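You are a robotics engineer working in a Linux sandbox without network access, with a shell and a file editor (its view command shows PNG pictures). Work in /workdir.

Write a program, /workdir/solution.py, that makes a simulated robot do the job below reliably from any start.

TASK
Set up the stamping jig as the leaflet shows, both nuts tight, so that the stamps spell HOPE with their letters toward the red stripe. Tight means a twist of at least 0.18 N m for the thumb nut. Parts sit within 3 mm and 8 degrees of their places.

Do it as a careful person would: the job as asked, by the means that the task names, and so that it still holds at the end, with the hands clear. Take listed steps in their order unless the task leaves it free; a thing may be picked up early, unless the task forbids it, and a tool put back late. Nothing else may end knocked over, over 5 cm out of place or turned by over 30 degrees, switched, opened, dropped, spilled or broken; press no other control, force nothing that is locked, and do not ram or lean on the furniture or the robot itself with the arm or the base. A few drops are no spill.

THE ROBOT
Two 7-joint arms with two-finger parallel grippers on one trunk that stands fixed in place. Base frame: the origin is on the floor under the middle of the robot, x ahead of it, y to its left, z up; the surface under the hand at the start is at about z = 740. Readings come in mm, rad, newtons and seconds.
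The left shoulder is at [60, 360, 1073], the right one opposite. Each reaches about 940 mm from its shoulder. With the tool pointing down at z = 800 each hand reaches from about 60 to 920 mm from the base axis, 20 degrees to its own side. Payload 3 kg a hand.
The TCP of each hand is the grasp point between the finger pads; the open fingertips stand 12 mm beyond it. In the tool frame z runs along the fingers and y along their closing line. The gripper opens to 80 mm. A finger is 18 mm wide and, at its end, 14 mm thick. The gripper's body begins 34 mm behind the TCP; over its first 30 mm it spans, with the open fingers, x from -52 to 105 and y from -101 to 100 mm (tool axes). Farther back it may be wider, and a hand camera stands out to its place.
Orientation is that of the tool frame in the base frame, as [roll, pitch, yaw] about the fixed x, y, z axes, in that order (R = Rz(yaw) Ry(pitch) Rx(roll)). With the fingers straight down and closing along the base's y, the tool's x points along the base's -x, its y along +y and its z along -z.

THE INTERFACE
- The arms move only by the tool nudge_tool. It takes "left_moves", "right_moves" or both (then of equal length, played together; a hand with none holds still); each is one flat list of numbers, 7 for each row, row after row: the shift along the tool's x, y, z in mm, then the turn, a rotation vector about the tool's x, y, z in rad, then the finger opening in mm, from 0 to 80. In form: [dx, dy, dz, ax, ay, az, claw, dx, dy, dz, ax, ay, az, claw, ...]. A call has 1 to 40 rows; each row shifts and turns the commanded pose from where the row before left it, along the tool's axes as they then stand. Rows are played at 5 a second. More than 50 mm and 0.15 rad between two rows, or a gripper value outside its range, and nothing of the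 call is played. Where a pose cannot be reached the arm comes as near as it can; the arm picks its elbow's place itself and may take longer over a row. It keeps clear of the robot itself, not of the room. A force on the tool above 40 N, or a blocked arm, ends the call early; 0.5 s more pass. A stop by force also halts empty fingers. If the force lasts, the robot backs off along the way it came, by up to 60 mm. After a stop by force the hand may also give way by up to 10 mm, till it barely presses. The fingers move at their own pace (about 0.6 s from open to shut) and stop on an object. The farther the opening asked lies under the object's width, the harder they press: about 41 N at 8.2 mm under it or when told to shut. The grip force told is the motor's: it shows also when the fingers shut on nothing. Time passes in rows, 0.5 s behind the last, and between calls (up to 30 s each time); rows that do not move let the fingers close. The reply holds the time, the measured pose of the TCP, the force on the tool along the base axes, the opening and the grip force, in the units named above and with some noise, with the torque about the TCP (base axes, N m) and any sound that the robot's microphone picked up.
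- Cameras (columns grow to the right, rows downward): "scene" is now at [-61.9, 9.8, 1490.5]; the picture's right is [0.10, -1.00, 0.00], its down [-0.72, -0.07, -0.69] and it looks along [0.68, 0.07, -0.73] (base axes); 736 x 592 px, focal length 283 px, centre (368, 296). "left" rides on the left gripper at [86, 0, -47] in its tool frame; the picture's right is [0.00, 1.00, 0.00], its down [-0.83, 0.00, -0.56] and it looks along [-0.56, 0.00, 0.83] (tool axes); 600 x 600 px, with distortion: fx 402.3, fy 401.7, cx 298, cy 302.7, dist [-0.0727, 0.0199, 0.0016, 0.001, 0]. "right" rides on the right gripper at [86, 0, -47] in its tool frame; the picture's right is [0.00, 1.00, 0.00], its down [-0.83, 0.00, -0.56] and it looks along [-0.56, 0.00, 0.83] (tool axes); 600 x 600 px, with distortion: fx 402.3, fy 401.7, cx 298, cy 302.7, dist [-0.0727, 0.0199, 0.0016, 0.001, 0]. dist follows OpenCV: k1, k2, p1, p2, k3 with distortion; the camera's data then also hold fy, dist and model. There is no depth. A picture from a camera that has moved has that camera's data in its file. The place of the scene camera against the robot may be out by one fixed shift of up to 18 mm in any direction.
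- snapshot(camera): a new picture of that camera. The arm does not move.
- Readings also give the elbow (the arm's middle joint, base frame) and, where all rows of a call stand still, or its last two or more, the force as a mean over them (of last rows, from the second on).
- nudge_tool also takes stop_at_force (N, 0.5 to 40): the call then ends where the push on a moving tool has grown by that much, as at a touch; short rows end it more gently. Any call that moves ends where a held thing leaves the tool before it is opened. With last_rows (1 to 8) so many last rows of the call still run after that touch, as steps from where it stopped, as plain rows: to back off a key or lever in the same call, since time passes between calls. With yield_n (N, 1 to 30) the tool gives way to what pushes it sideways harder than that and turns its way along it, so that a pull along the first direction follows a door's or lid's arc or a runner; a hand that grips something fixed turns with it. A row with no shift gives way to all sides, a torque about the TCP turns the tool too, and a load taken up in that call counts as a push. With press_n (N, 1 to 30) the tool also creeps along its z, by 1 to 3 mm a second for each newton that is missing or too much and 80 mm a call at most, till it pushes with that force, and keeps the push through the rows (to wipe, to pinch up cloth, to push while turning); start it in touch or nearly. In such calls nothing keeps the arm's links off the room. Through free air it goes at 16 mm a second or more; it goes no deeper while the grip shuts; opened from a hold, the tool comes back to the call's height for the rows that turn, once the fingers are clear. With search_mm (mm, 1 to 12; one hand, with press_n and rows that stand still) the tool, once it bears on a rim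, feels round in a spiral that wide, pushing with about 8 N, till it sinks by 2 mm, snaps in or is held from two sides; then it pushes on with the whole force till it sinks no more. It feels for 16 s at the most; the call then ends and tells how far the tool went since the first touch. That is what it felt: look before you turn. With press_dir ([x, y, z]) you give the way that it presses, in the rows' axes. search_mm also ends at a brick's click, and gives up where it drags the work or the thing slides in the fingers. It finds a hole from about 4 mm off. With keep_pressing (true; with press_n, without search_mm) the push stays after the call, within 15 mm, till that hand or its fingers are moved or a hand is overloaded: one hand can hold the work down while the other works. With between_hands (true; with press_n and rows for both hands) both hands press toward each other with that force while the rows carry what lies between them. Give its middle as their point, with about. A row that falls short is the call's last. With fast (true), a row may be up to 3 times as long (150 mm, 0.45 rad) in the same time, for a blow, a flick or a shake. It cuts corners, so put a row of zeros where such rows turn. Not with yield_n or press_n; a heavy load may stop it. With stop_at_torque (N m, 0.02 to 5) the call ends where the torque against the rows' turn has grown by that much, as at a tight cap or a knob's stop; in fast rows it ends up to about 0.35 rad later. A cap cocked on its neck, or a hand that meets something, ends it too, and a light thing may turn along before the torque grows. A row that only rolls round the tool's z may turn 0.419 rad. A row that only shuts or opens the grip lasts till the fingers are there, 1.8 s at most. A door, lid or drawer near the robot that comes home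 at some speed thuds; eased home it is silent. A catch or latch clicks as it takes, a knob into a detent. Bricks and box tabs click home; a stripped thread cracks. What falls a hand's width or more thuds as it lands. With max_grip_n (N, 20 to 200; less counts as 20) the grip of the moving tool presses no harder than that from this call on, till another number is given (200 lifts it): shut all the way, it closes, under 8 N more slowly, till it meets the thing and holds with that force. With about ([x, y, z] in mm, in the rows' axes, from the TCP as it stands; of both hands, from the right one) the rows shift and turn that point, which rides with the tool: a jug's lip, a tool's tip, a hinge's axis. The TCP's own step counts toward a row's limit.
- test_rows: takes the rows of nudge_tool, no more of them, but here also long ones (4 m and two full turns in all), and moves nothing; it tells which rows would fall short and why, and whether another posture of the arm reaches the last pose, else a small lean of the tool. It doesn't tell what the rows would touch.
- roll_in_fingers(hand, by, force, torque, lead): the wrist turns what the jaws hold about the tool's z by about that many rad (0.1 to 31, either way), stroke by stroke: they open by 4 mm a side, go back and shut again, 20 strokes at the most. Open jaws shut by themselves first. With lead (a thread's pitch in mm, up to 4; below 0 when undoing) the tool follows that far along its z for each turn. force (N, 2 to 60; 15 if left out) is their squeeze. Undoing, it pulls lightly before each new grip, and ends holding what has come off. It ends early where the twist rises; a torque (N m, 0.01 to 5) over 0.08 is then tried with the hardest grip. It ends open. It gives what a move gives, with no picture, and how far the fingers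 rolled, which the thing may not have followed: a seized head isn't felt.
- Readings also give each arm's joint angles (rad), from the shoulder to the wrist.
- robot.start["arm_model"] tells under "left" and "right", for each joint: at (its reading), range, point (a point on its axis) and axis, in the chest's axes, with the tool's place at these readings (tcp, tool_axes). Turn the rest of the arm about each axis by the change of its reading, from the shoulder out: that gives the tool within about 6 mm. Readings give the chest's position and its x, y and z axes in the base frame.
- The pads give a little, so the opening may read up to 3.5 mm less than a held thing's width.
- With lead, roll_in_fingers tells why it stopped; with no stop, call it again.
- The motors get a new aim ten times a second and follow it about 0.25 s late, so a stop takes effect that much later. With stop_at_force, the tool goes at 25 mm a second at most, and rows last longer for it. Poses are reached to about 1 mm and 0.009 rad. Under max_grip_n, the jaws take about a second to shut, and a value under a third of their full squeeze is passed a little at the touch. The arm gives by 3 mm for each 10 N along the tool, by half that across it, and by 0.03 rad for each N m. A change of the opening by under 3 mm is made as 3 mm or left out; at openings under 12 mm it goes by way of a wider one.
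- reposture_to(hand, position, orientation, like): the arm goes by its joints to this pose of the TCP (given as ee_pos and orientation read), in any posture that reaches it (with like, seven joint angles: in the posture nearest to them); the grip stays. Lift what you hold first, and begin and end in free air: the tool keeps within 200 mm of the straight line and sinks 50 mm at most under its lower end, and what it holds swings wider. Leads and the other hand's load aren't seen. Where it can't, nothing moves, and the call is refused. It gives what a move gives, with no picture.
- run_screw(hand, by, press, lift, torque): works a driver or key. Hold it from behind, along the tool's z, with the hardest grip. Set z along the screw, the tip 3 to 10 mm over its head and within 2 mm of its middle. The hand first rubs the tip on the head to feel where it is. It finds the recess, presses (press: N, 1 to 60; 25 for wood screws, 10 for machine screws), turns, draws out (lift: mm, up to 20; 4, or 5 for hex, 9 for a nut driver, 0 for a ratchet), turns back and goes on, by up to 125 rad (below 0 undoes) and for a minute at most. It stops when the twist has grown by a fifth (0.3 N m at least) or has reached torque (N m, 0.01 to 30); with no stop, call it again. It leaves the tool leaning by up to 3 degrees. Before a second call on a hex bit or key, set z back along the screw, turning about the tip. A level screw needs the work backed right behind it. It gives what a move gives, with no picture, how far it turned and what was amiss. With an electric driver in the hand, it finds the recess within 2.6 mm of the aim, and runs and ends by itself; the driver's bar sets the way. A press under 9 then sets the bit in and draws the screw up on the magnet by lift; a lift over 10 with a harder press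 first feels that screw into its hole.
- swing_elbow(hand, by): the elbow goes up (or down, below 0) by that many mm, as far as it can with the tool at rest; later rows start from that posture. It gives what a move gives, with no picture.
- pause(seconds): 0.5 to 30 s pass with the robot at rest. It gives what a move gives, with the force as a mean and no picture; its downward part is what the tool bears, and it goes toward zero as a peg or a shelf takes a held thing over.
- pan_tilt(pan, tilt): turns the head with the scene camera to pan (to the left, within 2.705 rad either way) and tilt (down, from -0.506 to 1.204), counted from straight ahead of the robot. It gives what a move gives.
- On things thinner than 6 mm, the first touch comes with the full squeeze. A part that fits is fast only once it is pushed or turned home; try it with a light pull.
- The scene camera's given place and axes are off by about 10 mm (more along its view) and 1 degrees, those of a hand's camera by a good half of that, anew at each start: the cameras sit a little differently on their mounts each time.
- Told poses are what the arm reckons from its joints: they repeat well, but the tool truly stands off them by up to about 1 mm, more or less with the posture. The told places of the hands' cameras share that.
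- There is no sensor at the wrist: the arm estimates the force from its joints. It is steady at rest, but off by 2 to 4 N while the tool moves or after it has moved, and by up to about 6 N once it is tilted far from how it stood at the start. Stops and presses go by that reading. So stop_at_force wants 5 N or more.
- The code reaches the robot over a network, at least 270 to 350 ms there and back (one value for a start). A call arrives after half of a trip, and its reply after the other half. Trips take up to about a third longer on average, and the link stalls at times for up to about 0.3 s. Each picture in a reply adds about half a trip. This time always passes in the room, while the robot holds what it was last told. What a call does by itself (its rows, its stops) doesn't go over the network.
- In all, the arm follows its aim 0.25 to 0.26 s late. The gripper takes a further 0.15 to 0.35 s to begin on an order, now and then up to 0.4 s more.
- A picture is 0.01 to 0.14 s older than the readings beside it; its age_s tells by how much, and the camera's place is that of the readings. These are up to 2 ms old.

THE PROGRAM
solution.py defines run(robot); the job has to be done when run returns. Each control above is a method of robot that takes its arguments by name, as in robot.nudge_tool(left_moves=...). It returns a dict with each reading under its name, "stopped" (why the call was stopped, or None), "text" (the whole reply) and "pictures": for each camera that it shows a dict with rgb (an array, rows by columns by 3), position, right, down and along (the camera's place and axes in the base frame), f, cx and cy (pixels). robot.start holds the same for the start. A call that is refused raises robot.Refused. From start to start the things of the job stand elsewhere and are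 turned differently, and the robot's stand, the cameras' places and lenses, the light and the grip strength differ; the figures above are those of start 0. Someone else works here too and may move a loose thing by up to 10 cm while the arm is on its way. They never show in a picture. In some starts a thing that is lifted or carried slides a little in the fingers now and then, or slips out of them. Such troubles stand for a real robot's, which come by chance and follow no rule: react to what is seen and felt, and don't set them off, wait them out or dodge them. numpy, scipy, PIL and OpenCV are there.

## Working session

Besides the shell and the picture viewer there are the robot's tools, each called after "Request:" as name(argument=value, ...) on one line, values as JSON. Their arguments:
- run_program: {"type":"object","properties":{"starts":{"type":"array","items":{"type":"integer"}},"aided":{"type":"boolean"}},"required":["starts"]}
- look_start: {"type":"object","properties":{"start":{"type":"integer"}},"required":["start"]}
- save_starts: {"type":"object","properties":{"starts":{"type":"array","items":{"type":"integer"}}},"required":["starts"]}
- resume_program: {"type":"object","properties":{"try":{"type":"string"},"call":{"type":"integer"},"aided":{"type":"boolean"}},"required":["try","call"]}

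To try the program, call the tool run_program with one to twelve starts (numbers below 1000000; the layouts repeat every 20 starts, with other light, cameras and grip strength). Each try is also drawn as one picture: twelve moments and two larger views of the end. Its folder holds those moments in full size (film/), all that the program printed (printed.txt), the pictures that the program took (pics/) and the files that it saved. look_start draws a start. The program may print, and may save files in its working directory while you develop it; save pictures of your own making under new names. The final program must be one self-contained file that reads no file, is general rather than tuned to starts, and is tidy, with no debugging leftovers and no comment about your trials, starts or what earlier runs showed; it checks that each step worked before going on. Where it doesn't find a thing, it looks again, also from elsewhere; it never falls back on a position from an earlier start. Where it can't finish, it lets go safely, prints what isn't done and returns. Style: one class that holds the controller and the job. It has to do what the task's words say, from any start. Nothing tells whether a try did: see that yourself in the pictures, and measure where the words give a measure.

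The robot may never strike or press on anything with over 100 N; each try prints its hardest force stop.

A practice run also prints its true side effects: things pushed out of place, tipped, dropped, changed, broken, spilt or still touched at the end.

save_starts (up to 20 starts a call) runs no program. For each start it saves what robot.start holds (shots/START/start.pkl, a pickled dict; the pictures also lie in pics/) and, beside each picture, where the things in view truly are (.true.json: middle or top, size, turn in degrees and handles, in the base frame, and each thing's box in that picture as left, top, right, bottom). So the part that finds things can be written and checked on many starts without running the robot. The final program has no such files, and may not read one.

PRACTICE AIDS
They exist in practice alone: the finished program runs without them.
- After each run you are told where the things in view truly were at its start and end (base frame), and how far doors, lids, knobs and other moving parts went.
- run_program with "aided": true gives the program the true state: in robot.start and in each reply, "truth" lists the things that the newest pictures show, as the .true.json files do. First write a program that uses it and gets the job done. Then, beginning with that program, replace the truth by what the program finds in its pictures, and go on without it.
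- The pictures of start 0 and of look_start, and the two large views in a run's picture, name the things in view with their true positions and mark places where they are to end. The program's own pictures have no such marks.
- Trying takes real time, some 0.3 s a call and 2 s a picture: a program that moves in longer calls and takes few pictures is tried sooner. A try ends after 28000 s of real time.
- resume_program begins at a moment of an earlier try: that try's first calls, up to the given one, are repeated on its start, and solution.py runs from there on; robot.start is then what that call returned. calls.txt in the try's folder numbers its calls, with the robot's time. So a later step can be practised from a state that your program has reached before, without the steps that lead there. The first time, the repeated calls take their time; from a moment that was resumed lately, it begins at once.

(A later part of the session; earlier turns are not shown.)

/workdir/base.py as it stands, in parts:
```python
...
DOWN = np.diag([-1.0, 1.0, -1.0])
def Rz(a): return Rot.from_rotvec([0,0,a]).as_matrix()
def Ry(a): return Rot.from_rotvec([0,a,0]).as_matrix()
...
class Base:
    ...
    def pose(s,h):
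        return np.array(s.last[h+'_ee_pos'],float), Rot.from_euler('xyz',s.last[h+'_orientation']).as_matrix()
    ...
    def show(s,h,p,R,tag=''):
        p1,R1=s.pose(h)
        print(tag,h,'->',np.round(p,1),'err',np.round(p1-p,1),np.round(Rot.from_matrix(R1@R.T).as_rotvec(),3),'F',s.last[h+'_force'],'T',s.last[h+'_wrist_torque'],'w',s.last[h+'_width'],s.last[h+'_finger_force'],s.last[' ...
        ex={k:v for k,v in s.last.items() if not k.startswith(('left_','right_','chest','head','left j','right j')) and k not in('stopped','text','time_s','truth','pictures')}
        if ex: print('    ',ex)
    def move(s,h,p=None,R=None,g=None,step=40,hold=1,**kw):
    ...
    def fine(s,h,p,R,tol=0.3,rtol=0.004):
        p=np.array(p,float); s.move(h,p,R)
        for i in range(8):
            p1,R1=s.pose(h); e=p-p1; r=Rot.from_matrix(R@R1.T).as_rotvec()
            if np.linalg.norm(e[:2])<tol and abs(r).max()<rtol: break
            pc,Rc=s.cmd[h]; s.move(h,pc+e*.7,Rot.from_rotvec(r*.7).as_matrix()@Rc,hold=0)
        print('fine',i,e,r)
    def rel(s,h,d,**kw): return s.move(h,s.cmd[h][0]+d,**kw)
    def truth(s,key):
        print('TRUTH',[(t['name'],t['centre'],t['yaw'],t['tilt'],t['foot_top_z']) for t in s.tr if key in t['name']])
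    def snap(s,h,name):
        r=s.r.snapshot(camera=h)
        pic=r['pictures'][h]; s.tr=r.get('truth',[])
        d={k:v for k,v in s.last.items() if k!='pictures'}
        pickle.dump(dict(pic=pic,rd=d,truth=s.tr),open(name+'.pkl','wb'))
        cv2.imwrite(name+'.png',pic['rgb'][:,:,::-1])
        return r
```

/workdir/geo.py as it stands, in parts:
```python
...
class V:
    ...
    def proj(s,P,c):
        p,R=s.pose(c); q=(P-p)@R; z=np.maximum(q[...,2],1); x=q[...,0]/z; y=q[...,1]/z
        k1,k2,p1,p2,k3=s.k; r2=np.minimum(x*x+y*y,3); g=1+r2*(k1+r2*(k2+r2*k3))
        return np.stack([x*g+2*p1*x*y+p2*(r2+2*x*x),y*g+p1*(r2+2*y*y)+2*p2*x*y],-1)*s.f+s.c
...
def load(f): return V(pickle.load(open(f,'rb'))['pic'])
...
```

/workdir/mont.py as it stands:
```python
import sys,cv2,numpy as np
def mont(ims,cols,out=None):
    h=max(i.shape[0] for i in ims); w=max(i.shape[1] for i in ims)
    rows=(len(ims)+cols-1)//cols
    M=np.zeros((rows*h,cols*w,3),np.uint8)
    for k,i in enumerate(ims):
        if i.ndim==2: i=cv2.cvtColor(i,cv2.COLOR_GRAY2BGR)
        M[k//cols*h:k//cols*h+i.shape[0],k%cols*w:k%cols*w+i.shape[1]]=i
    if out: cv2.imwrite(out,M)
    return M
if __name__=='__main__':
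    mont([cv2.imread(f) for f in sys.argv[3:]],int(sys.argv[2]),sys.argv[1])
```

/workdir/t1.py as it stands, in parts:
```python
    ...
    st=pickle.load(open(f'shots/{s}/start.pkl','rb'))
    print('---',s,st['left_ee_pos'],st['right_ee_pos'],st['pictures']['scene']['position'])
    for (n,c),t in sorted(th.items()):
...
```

```bash
cd /workdir; d=$(ls -d runs/* | tail -1); cat $d/printed.txt | grep -v -E '^(left_|chest|head|right_j|right_el)' | cut -c1-330; cd $d; python3 - <<'E'
import sys; sys.path.insert(0,'/workdir')
from mont import *
mont([cv2.resize(cv2.rotate(cv2.imread(n+'.png'),cv2.ROTATE_180),(450,450),interpolation=cv2.INTER_AREA) for n in 'p0 p1 p2 p4 p5 g1 g2 g5 n0 n1 n2 n3 n4 n5 n7 n8'.split()],4,'/workdir/v/b.png')
E
```

```text
 right -> [ 560. -350. 1000.] err [-0.5 -0.3  0. ] [0.002 0.002 0.001] F [0.7, 0.3, -0.8] T [0.0, -0.02, 0.05] w 79.9 0.1 None t 2.0
 left -> [562. 240. 850.] err [-0.2 -0.2  0.3] [-0.002  0.004  0.   ] F [0.4, -2.9, -1.0] T [0.26, 0.1, 0.28] w 43.9 0.1 None t 5.5
 left -> [562. 240. 790.] err [-0.6  0.   0.1] [-0.002  0.004  0.001] F [-1.3, -1.0, -2.2] T [0.17, -0.06, 0.09] w 43.9 0.1 None t 6.9
 left -> [562. 240. 767.] err [-0.1 -0.7  0.7] [-0.002  0.004  0.   ] F [0.7, -0.9, -0.6] T [0.2, 0.25, 0.2] w 43.9 0.0 None t 8.8
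 left -> [562.1 240.5 766.5] err [-0.3 -0.3  0.3] [-0.003  0.006  0.001] F [-0.1, -2.5, -0.5] T [0.4, -0.01, 0.19] w 43.9 0.1 None t 10.0
fine 1 [ 0.2 -0.2  0.2] [ 0.002 -0.004 -0.001]
 left -> [562.1 240.5 766.5] err [-0.3 -0.3  0.3] [-0.003  0.006  0.   ] F [0.0, -2.5, -0.5] T [0.39, 0.0, 0.19] w 25.2 28.6 None t 12.1
 left -> [562.1 240.5 836.5] err [-0.4 -0.2  0.9] [-0.003  0.006  0.001] F [0.1, -0.4, -1.1] T [-0.03, 0.0, 0.2] w 25.2 29.4 None t 13.5
TRUTH [('brass name plate', [562.0, 240.0, 830.0], -90.0, 0, [830.0, 831.0])]
 left -> [587.  50. 840.] err [ 0.1 -0.3  0.4] [0.001 0.001 0.002] F [1.0, -1.9, -1.4] T [0.25, 0.3, 0.25] w 25.2 29.2 None t 16.4
 left -> [587.  50. 818.] err [-0.5 -0.4  0.2] [ 0.002 -0.002  0.002] F [-0.4, -2.1, -2.1] T [0.25, 0.04, 0.26] w 25.2 29.5 None t 17.7
 left -> [587.4  50.3 817.9] err [-0.6 -0.3  0.4] [ 0.003 -0.003  0.004] F [-0.5, -1.8, -2.8] T [0.2, -0.01, 0.22] w 25.2 28.5 None t 18.8
fine 1 [ 0.3  0.  -0.3] [-0.002  0.002 -0.002]
TRUTH [('brass name plate', [587.0, 50.0, 811.0], -90.0, 0, [810.0, 812.0])]
 left -> [587.4  50.3 805.9] err [-0.2 -0.4  0.2] [ 0.003 -0.003  0.004] F [0.5, -2.2, -0.5] T [0.28, 0.1, 0.24] w 25.2 28.8 None t 21.7
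TRUTH [('brass name plate', [587.0, 50.0, 799.0], -90.0, 0, [798.0, 800.0])]
 left -> [587.4  50.3 780.9] err [-0.1 -0.9  3.9] [ 0.001 -0.003  0.004] F [-1.7, -1.7, -1.3] T [0.17, -0.16, 0.22] w 25.2 29.4 stopped in row 14 (left hand): the force on the tool changed by as much as was asked; the commanded pose now lies on the row's line, as far along as the tool got t 26.1
     {'stopped in row 14 (left hand)': "the force on the tool changed by as much as was asked; the commanded pose now lies on the row's line, as far along as the tool got"}
TRUTH [('brass name plate', [587.0, 50.0, 778.0], -90.0, 0, [777.0, 779.0])]
 left -> [587.2  49.4 784.8] err [0.1 0.  0. ] [0.002 0.    0.   ] F [-1.6, -1.9, -1.4] T [0.22, -0.17, 0.21] w 40.3 0.1 None t 28.7
 left -> [587.2  49.4 854.8] err [ 0.3  0.4 -0.5] [0.002 0.    0.   ] F [-1.3, -2.6, -0.7] T [0.07, -0.29, 0.3] w 40.3 0.0 None t 30.2
TRUTH [('brass name plate', [587.0, 50.0, 778.0], -90.0, 0, [777.0, 778.0])]
 left -> [632. 240. 850.] err [-0.1  0.1  0.1] [ 0. -0.  0.] F [0.1, -1.9, -2.0] T [0.17, 0.0, 0.26] w 44.2 0.1 None t 32.9
 left -> [632. 240. 790.] err [ 0.2 -0.1  0.3] [ 0. -0.  0.] F [1.9, -1.4, -1.9] T [0.17, 0.34, 0.15] w 44.2 0.1 None t 34.4
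 left -> [632. 240. 767.] err [ 0.2  0.  -0.3] [ 0.    -0.002  0.   ] F [0.1, 0.9, -2.8] T [-0.22, -0.01, 0.17] w 44.2 0.1 None t 36.2
fine 0 [-0.2  0.   0.3] [-0.     0.002 -0.   ]
 left -> [632. 240. 767.] err [ 0.   0.  -0.3] [ 0.    -0.002  0.   ] F [2.0, -2.0, -1.9] T [0.09, 0.11, 0.22] w 25.9 28.5 None t 38.3
 left -> [632. 240. 837.] err [-0.3  0.  -0.4] [ 0.    -0.002  0.   ] F [1.5, -1.4, -3.4] T [0.07, 0.12, 0.22] w 25.9 29.2 None t 39.8
TRUTH [('stamp guide', [632.0, 241.0, 829.0], -90.0, 0, [819.0, 839.0])]
 left -> [587.  50. 840.] err [-0.4 -0.4 -0.2] [ 0.    -0.002  0.   ] F [2.3, -1.5, -2.0] T [0.03, 0.19, 0.27] w 25.9 29.2 None t 42.7
 left -> [587.  50. 828.] err [-0.2  0.2 -0.1] [ 0.    -0.002  0.   ] F [0.1, 0.1, -3.0] T [-0.07, 0.0, 0.18] w 25.9 29.3 None t 44.0
fine 0 [ 0.2 -0.2  0.1] [-0.     0.002 -0.   ]
TRUTH [('stamp guide', [587.0, 51.0, 820.0], -90.0, 0, [810.0, 830.0])]
 left -> [587.  50. 816.] err [-0.1  0.3 -0.4] [ 0.    -0.002  0.   ] F [0.2, -0.8, -3.1] T [0.03, 0.11, 0.4] w 25.9 29.2 None t 46.8
TRUTH [('stamp guide', [587.0, 51.0, 808.0], -90.0, 0, [798.0, 818.0])]
 left -> [587.  50. 791.] err [ 0.7 -0.2  4.9] [ 0.    -0.002  0.   ] F [0.0, -1.6, -1.2] T [0.03, 0.17, 0.26] w 25.9 29.2 stopped in row 13 (left hand): the force on the tool changed by as much as was asked; the commanded pose now lies on the row's line, as far along as the tool got t 50.9
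     {'stopped in row 13 (left hand)': "the force on the tool changed by as much as was asked; the commanded pose now lies on the row's line, as far along as the tool got"}
TRUTH [('stamp guide', [587.0, 50.0, 788.0], -90.0, 0, [778.0, 798.0])]
 left -> [587.7  49.8 795.9] err [-0.1  0.   0. ] [0. 0. 0.] F [0.4, -1.6, -1.5] T [0.17, 0.13, 0.3] w 39.8 0.0 None t 53.6
 left -> [587.7  49.8 865.9] err [-0.4  0.3  0.2] [-0.002 -0.     0.   ] F [-0.6, -2.3, -1.6] T [0.46, -0.08, 0.04] w 39.8 0.1 None t 55.1
TRUTH [('stamp guide', [587.0, 50.0, 788.0], -90.0, 0, [778.0, 798.0])]
 left -> [560. 350. 950.] err [-0.2  0.6  0.1] [-0.002  0.001 -0.004] F [-0.3, -2.4, 0.3] T [0.26, 0.04, 0.26] w 39.8 0.0 None t 59.1
 right -> [ 599. -166.  880.] err [-0.9  0.8  0.1] [-0.     0.002  0.001] F [-0.1, -1.0, 0.6] T [0.1, -0.1, -0.02] w 43.9 0.0 None t 61.5
 right -> [ 599. -166.  790.] err [-0.7  0.5  0.5] [-0.     0.002  0.001] F [1.4, -0.4, 1.1] T [0.06, 0.1, 0.16] w 43.9 0.1 None t 66.1
 right -> [ 599. -166.  764.] err [ 0.   0.3 10.4] [ 0.004 -0.007 -0.002] F [1.8, 0.6, 0.0] T [0.04, 0.09, 0.21] w 43.9 0.1 stopped in row 6 (right hand): the force on the tool changed by as much as was asked; the commanded pose now lies on the row's line, as far along as the tool got t 68.8
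     {'stopped in row 6 (right hand)': "the force on the tool changed by as much as was asked; the commanded pose now lies on the row's line, as far along as the tool got"}
 right -> [ 599.  -165.7  774.4] err [-0.9  0.1  0.3] [0.    0.005 0.002] F [1.3, 1.8, 2.7] T [-0.1, 0.0, 0.17] w 0.0 22.6 None t 71.4
 right -> [ 599.  -165.7  864.4] err [-0.1  0.2 -0.3] [0.    0.009 0.001] F [1.9, 0.2, -0.3] T [-0.09, 0.09, -0.03] w 0.0 22.7 None t 73.1
TRUTH [('thumb nut', [696.0, -147.0, 756.0], 71.0, 0, [749.0, 763.0]), ('thumb nut', [599.0, -166.0, 756.0], 28.0, 0, [749.0, 763.0])]
 right -> [587. -10. 850.] err [-0.7  0.4 -0.3] [-0.002  0.011  0.001] F [-0.7, 1.5, 0.3] T [-0.12, -0.1, 0.16] w 0.0 23.1 None t 75.7
 right -> [587. -10. 825.] err [-0.8  0.1 -0.7] [-0.007  0.01   0.   ] F [1.3, -1.4, -0.9] T [0.19, 0.08, 0.04] w 0.0 21.8 None t 77.0
 right -> [587.6 -10.1 825.5] err [-0.4  0.1  0. ] [-0.001  0.009  0.001] F [1.9, -0.4, -0.4] T [0.07, -0.02, 0.01] w 0.0 23.0 None t 78.0
fine 1 [-0.2  0.  -0.5] [-0.004 -0.002 -0.001]
TRUTH [('thumb nut', [696.0, -147.0, 756.0], 71.0, 0, [749.0, 763.0]), ('thumb nut', [599.0, -166.0, 756.0], 28.0, 0, [749.0, 763.0])]
 right -> [587.6 -10.1 813.5] err [-0.5  0.2  3.5] [-0.001  0.009  0.001] F [0.9, -0.2, 0.4] T [0.15, -0.06, 0.19] w 0.0 22.5 stopped in row 12 (right hand): the force on the tool changed by as much as was asked; the commanded pose now lies on the row's line, as far along as the tool got t 81.8
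     {'stopped in row 12 (right hand)': "the force on the tool changed by as much as was asked; the commanded pose now lies on the row's line, as far along as the tool got"}
TRUTH [('thumb nut', [696.0, -147.0, 756.0], 71.0, 0, [749.0, 763.0]), ('thumb nut', [599.0, -166.0, 756.0], 28.0, 0, [749.0, 763.0])]
time_s: 84.7
right_ee_pos: [587.2, -9.9, 817.0]
right_orientation: [3.138, -0.002, -3.141]
right_force: [1.0, -0.2, 0.4]
right_mean force: [0.99, -0.25, 0.39]
right_wrist_torque: [0.14, -0.04, 0.2]
right_width: 0.0
right_finger_force: 22.9
fingers rolled: 0.0
strokes: 0
stopped: the jaws are shut, and hold nothing
TRUTH [('thumb nut', [696.0, -147.0, 756.0], 71.0, 0, [749.0, 763.0]), ('thumb nut', [599.0, -166.0, 756.0], 28.0, 0, [749.0, 763.0])]
time_s: 87.8
right_ee_pos: [587.2, -9.9, 817.0]
right_orientation: [3.138, -0.002, -3.141]
right_force: [0.9, -0.3, 0.3]
right_mean force: [0.98, -0.25, 0.38]
right_wrist_torque: [0.15, -0.05, 0.2]
right_width: 0.0
right_finger_force: 23.0
fingers rolled: 0.0
strokes: 0
stopped: the jaws are shut, and hold nothing
TRUTH [('thumb nut', [696.0, -147.0, 756.0], 71.0, 0, [749.0, 763.0]), ('thumb nut', [599.0, -166.0, 756.0], 28.0, 0, [749.0, 763.0])]
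time_s: 90.7
right_ee_pos: [587.2, -9.9, 817.0]
right_orientation: [3.138, -0.002, -3.141]
right_force: [0.9, -0.3, 0.4]
right_mean force: [0.98, -0.25, 0.36]
right_wrist_torque: [0.14, -0.04, 0.2]
right_width: 0.0
right_finger_force: 22.9
fingers rolled: 0.0
strokes: 0
stopped: the jaws are shut, and hold nothing
TRUTH [('thumb nut', [696.0, -147.0, 756.0], 71.0, 0, [749.0, 763.0]), ('thumb nut', [599.0, -166.0, 756.0], 28.0, 0, [749.0, 763.0])]
 right -> [587.2  -9.9 817. ] err [ 0.   0.  -0.1] [0. 0. 0.] F [1.0, -0.4, 0.4] T [0.16, -0.04, 0.2] w 50.2 0.1 None t 93.4
 right -> [587.2  -9.9 887. ] err [-0.1  0.  -0.1] [0. 0. 0.] F [-0.1, 1.3, 0.5] T [-0.05, -0.27, 0.18] w 50.2 0.2 None t 94.9
TRUTH [('brass name plate', [587.0, 50.0, 778.0], -90.0, 0, [777.0, 778.0]), ('stamp guide', [587.0, 50.0, 788.0], -90.0, 0, [778.0, 798.0]), ('blue letter stamp', [652.0, -155.0, 785.0], -90.0, 0, [749.0, 821.0]), ('yellow letter stamp', [652.0, -75.0, 785.0], -90.0, 0, [749.0, 821.0]), ('green letter stamp', [652.0, -195.0, 78
```

View /workdir/v/b.png

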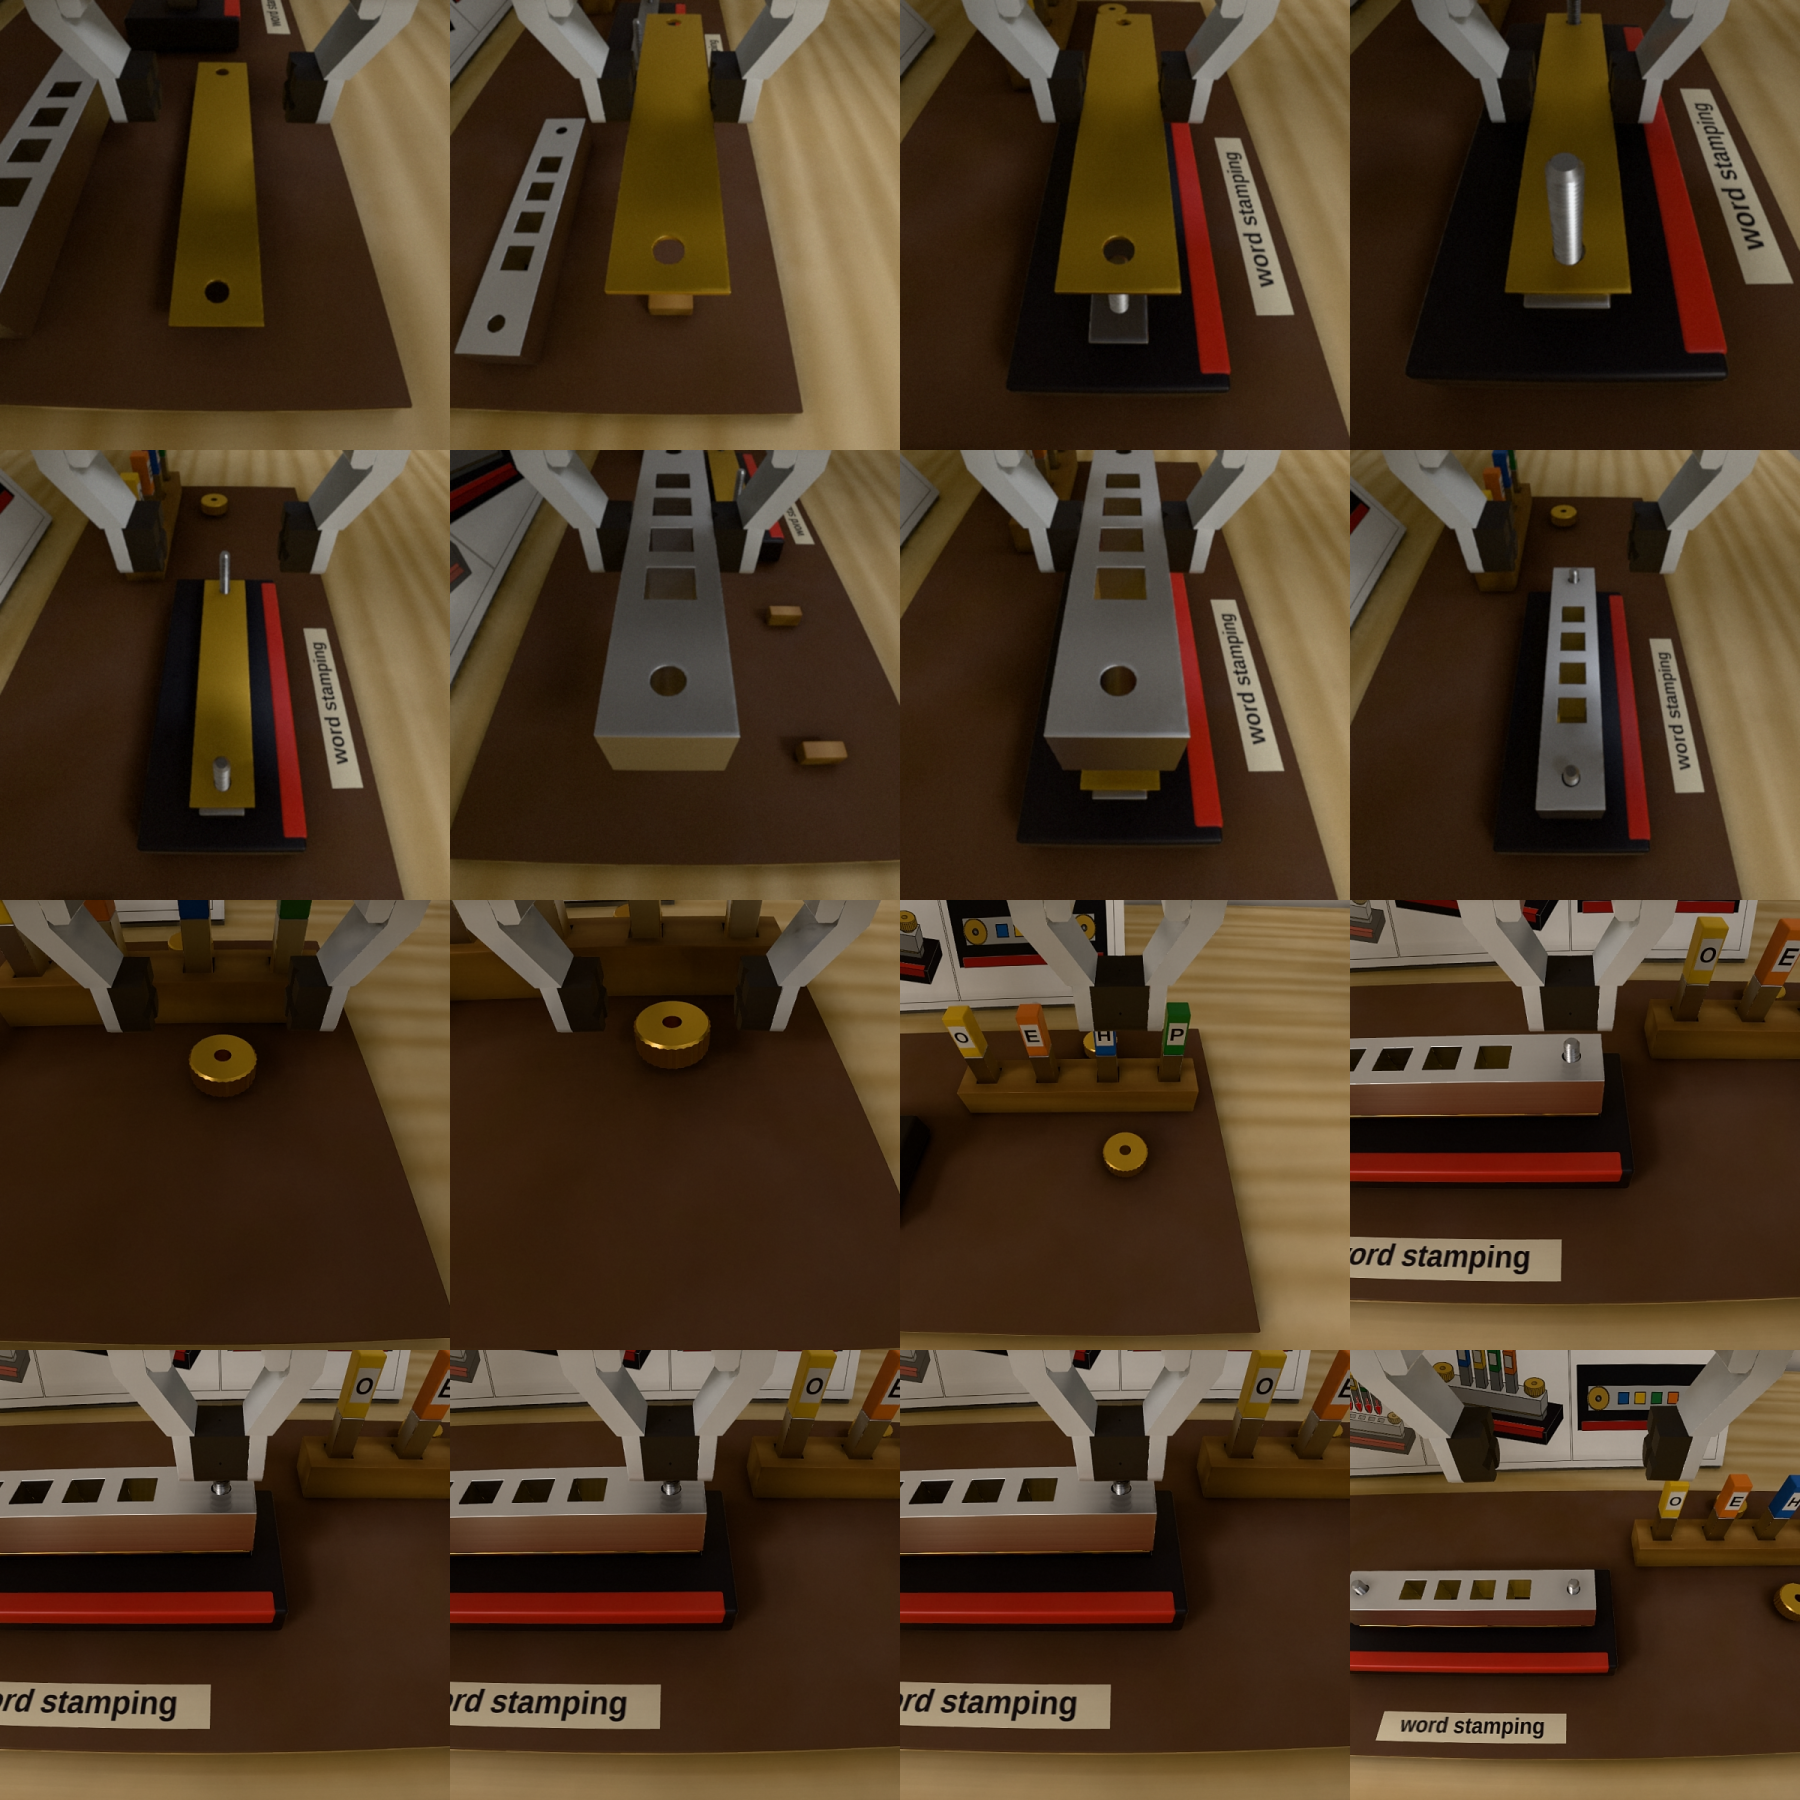

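```bash
cd /workdir; cat > t4.py <<'E'
from geo import *
def side(f,ax,off,a0,a1,z0,z1,sc):
    d=pickle.load(open(f,'rb')); v=V(d['pic']); p=np.array(d['rd']['left_ee_pos']); R=Rot.from_euler('xyz',d['rd']['left_orientation']).as_matrix()
    Z,A=np.meshgrid(np.arange(z0,z1,1/sc),np.arange(a0,a1,1/sc),indexing='ij')
    P=np.stack([A,A*0+off,Z] if ax==0 else [A*0+off,A,Z],-1)@R.T+p
    uv=v.proj(P,np.zeros(6)).astype(np.float32); im=cv2.remap(v.rgb,uv[...,0],uv[...,1],cv2.INTER_CUBIC)[:,:,::-1].copy()
    im=(255*(im/255.)**0.7).astype(np.uint8)
    for a in range(a0,a1,10):
        c=int((a-a0)*sc); cv2.line(im,(c,0),(c,im.shape[0]),(0,160,0) if a else (0,0,255),1) if a%20==0 else 0; cv2.putText(im,str(a),(c+1,12),0,.35,(0,0,255)) if a%20==0 else 0
    for z in range(z0,z1,20):
        c=int((z-z0)*sc); cv2.line(im,(0,c),(im.shape[1],c),(0,160,0) if z else (0,0,255),1); cv2.putText(im,str(z),(2,c-2),0,.35,(0,0,255))
    print(v.p0,(v.p0-p)@R)
    return im
mont([side('runs/003_start1/hand2.pkl',0,0,-80,140,-160,40,4),side('runs/003_start1/hand1.pkl',1,-25,-120,120,-160,40,4)],2,'v/a.png')
E
python3 t4.py
```

```text
Traceback (most recent call last):
  File "/workdir/t4.py", line 14, in <module>
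    mont([side('runs/003_start1/hand2.pkl',0,0,-80,140,-160,40,4),side('runs/003_start1/hand1.pkl',1,-25,-120,120,-160,40,4)],2,'v/a.png')
          ~~~~^^^^^^^^^^^^^^^^^^^^^^^^^^^^^^^^^^^^^^^^^^^^^^^^^^^
  File "/workdir/t4.py", line 3, in side
    d=pickle.load(open(f,'rb')); v=V(d['pic']); p=np.array(d['rd']['left_ee_pos']); R=Rot.from_euler('xyz',d['rd']['left_orientation']).as_matrix()
                                                           ~~~~~~~^^^^^^^^^^^^^^^
KeyError: 'left_ee_pos'
```

View /workdir/v/a.png

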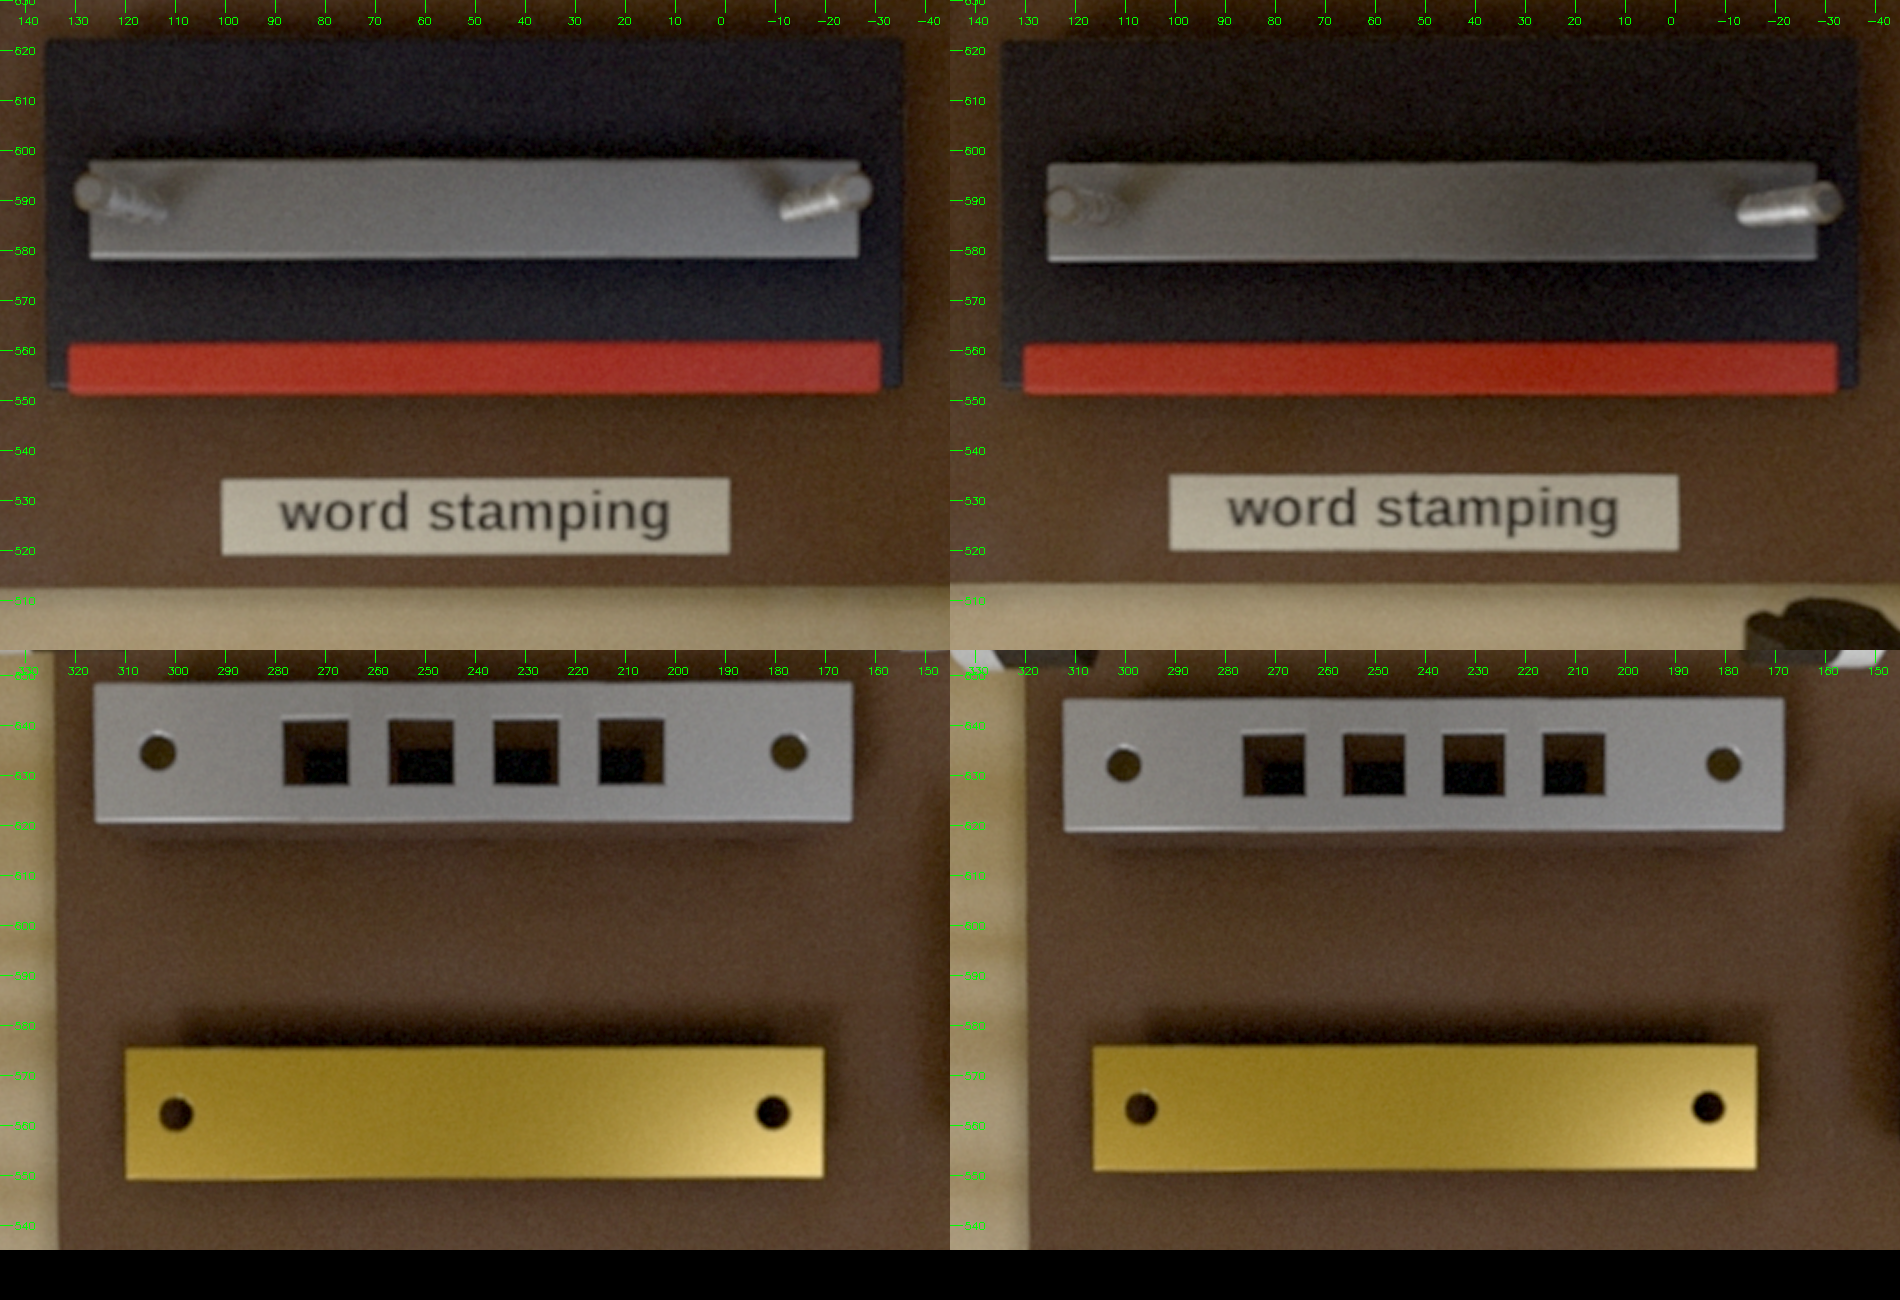

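```bash
cd /workdir; cat runs/004_start1/calls.txt | sed -n 30,46p; cat base.py > solution.py; cat >> solution.py <<'E'
def run(robot):
    b=Base(robot); L='left'; R='right'
    RL=Rz(-H)@DOWN; RR=Rz(H)@DOWN
    b.move(L,[560,150,1000],DOWN,80)
    b.move(R,[560,-150,1040],DOWN,80)
    b.move(R,[540,-120,1000],Rz(1.5708)@Ry(-0.97)@DOWN); b.snap(R,'hand1')
    b.move(L,None,Rz(1.57)@DOWN); b.snap(R,'hand2')
    b.move(L,None,Rz(-1.57)@DOWN,40); b.snap(R,'hand3')
    b.move(R,[560,-250,1000],DOWN)
    b.move(L,[560,350,950],DOWN)
    Rn=Rz(0.0)@Ry(-0.25)@DOWN
    b.move(R,[599,-166,880],Rn,44); b.move(R,[599,-166,790],step=5,stop_at_force=5); b.snap(R,'n0')
    b.move(R,[598,-166,765],step=5,stop_at_force=5); b.snap(R,'n1')
    b.move(R,g=0,hold=3);  b.rel(R,[0,0,90]); b.snap(R,'n2'); b.truth('nut')
    b.move(R,[540,-100,850]); b.move(R,[540,-100,780]); b.rel(R,[0,0,-20],step=2,stop_at_force=6); b.move(R,g=40,hold=3)
    b.rel(R,[0,0,20]); b.move(R,[541,-100,785],DOWN); b.snap(R,'n2b'); b.truth('nut')
    b.move(R,[541,-100,764]); b.move(R,g=0,hold=3);  b.rel(R,[0,0,90]); b.snap(R,'n2c'); b.truth('nut')
    b.move(R,[587,-10,850]); b.fine(R,[587,-10,826],DOWN); b.snap(R,'n3'); b.truth('nut')
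    b.rel(R,[0,0,-12],step=1,stop_at_force=6); b.snap(R,'n4'); b.truth('nut')
    for i in range(3):
        b.last=robot.roll_in_fingers(hand=R,by=31 if i else 6.3,lead=1.0,torque=0.25); b.show(R,*b.cmd[R]); b.cmd[R]=b.pose(R)
        b.snap(R,f'n{5+i}'); b.truth('nut')
    b.move(R,g=50,hold=2); b.rel(R,[0,0,70]); b.snap(R,'n8'); b.truth('nut')
    for k,(y,yt) in enumerate([(-195,40),(-155,80)]):
        b.move(R,[652,y,870],RR,30); b.move(R,[652,y,840]); b.snap(R,f's{k}0')
        b.fine(R,[652,y,815],RR); b.move(R,g=0,hold=3); b.rel(R,[0,0,30],step=5); b.rel(R,[0,0,50]); b.snap(R,f's{k}1'); b.truth('letter')
        b.move(R,[587,yt,895]); b.fine(R,[587,yt,869],RR); b.snap(R,f's{k}2'); b.truth('letter')
        b.rel(R,[0,0,-28],step=2,stop_at_force=6); b.snap(R,f's{k}3'); b.truth('letter')
        b.move(R,g=24,hold=3); b.rel(R,[0,0,50]); b.snap(R,f's{k}4'); b.truth('letter')
E
```

```text
30 44.4 s snapshot
31 46.8 s nudge_tool
32 47.1 s snapshot
33 50.9 s nudge_tool
34 51.3 s snapshot
35 53.6 s nudge_tool
36 55.1 s nudge_tool
37 55.4 s snapshot
38 59.1 s nudge_tool
39 61.5 s nudge_tool
40 66.1 s nudge_tool
41 66.5 s snapshot
42 68.8 s nudge_tool
43 69.2 s snapshot
44 71.4 s nudge_tool
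45 73.1 s nudge_tool
46 73.5 s snapshot
```

Request:
resume_program(try="004_start1", call=38, aided=true)

```text
start 1: the program ran to its end; ended at 409 s after 117 calls; force stops 0; side effects: none; picture: runs/005_start1/film.png
truly, at the start (base frame, mm): brass name plate middle [562.0, 240.0, 760.0], turned -90.0 degrees; stamp guide middle [632.0, 240.0, 759.0], turned -90.0 degrees; blue letter stamp middle [652.0, -155.0, 785.0], turned -90.0 degrees; yellow letter stamp middle [652.0, -75.0, 785.0], turned -90.0 degrees; green letter stamp middle [652.0, -195.0, 785.0], turned -90.0 degrees; orange letter stamp middle [652.0, -115.0, 785.0], turned -90.0 degrees; thumb nut middle [696.0, -147.0, 756.0], turned 71.0 degrees; thumb nut middle [599.0, -166.0, 756.0], turned 28.0 degrees; stamping jig middle [587.0, 50.0, 777.0], turned -90.0 degrees; stamping jig leaflet middle [862.0, 46.0, 873.0], turned -89.0 degrees; brown job board middle [617.0, 50.0, 755.0], turned -90.0 degrees
truly, at the end (base frame, mm): brass name plate middle [605.0, 44.0, 778.0], turned -87.0 degrees; stamp guide middle [605.0, 45.0, 788.0], turned -87.0 degrees; yellow letter stamp middle [677.0, -76.0, 785.0], turned -86.0 degrees; thumb nut middle [725.0, -145.0, 756.0], turned 74.0 degrees; thumb nut middle [608.0, -15.0, 805.0], turned 34.0 degrees; stamping jig middle [605.0, 45.0, 777.0], turned -87.0 degrees; brown job board middle [635.0, 47.0, 755.0], turned -86.0 degrees; stamping jig leaflet middle [862.0, 46.0, 873.0], turned -89.0 degrees
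truly, parts that move: teal mailer left inner wall turns from 90 (shut) to 0 (open) degrees: -0 at the start, -0 to -0 on the way, -0 at the end; teal mailer left lid wing turns from 90 (shut) to 0 (open) degrees: 0 at the start, 0 to 0 on the way, 0 at the end; teal mailer left wall top turns from 90 (shut) to 0 (open) degrees: -0 at the start, -0 to -0 on the way, -0 at the end; teal mailer left back ear turns from 90 (shut) to 0 (open) degrees: 0 at the start, 0 to 0 on the way, 0 at the end; teal mailer tuck flap turns from 90 (shut) to 0 (open) degrees: -0 at the start, -0 to -0 on the way, -0 at the end; teal mailer lid turns from 90 (shut) to 0 (open) degrees: -0 at the start, -0 to -0 on the way, -0 at the end; teal mailer back wall turns from 90 (shut) to 0 (open) degrees: -0 at the start, -0 to -0 on the way, -0 at the end; teal mailer left outer wall turns from 90 (shut) to 0 (open) degrees: -0 at the start, -0 to -0 on the way, -0 at the end
.1, 0.0, -0.2] T [-0.22, -0.23, 0.1] w 0.0 21.7 None t 390.2
 right -> [926.9 899.1 841.4] err [-476.8 -851.7   26.8] [-0.004  0.019  0.29 ] F [1.6, 1.8, -0.6] T [-0.17, -0.14, 0.1] w 0.0 21.8 None t 392.5
 right -> [1022.8  921.9  842. ] err [-487.4 -824.7   25.1] [-0.006  0.018  0.292] F [0.2, 0.0, 1.1] T [-0.03, -0.29, 0.17] w 0.0 21.6 None t 393.9
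 right -> [1058.9  909.8  843.3] err [-485.1 -813.8   25. ] [-0.003  0.016  0.291] F [-0.4, -0.5, -0.7] T [0.04, -0.21, -0.01] w 0.0 22.1 None t 395.1
 right -> [1068.2  898.6  843.8] err [-483.2 -810.6   24.6] [0.001 0.015 0.292] F [-1.4, 2.4, -1.3] T [-0.34, -0.27, 0.13] w 0.0 21.5 None t 396.2
 right -> [1069.6  893.   844.2] err [-480.8 -809.6   24.5] [-0.003  0.013  0.293] F [1.3, -0.2, -0.4] T [0.03, 0.08, 0.11] w 0.0 21.7 None t 397.3
 right -> [1068.3  890.6  844.4] err [-480.6 -809.8   25. ] [-0.005  0.011  0.297] F [1.9, 0.8, 0.5] T [-0.05, 0.02, 0.13] w 0.0 21.2 None t 398.4
 right -> [1067.8  890.   844.2] err [-479.7 -810.3   25.1] [-0.007  0.008  0.297] F [1.5, 0.1, -0.4] T [-0.04, -0.09, 0.13] w 0.0 21.6 None t 399.4
fine 7 [-0.7 -0.8 -0.4] [ 0.003  0.004 -0.004]
TRUTH [('blue letter stamp', [686.0, -158.0, 785.0], -87.0, 11, [748.0, 822.0]), ('yellow letter stamp', [677.0, -76.0, 785.0], -86.0, 0, [749.0, 821.0]), ('green letter stamp', [688.0, -195.0, 785.0], -86.0, 8, [749.0, 822.0]), ('orange letter stamp', [680.0, -115.0, 785.0], -86.0, 0, [749.0, 821.0])]
 right -> [1067.8  890.   816.2] err [-480.3 -810.8   24.8] [-0.008  0.013  0.292] F [0.4, -0.3, 0.7] T [0.04, -0.21, 0.18] w 0.0 21.3 None t 403.9
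TRUTH [('blue letter stamp', [686.0, -158.0, 785.0], -87.0, 11, [748.0, 822.0]), ('yellow letter stamp', [677.0, -76.0, 785.0], -86.0, 0, [749.0, 821.0]), ('green letter stamp', [688.0, -195.0, 785.0], -86.0, 8, [749.0, 822.0]), ('orange letter stamp', [680.0, -115.0, 785.0], -86.0, 0, [749.0, 821.0])]
 right -> [1067.8  890.   816.2] err [-480.3 -810.8   24.9] [-0.008  0.013  0.292] F [0.3, -0.2, 0.8] T [0.03, -0.21, 0.19] w 24.0 0.1 None t 406.6
 right -> [1067.8  890.   866.2] err [-479.7 -810.    25. ] [-0.008  0.013  0.292] F [-1.1, 0.2, -0.4] T [0.02, -0.25, 0.12] w 24.0 0.1 None t 408.0
TRUTH [('blue letter stamp', [686.0, -158.0, 785.0], -87.0, 11, [748.0, 822.0]), ('yellow letter stamp', [677.0, -76.0, 785.0], -86.0, 0, [749.0, 821.0]), ('green letter stamp', [688.0, -195.0, 785.0], -86.0, 8, [749.0, 822.0]), ('orange letter stamp', [680.0, -115.0, 785.0], -86.0, 0, [749.0, 821.0])]
```

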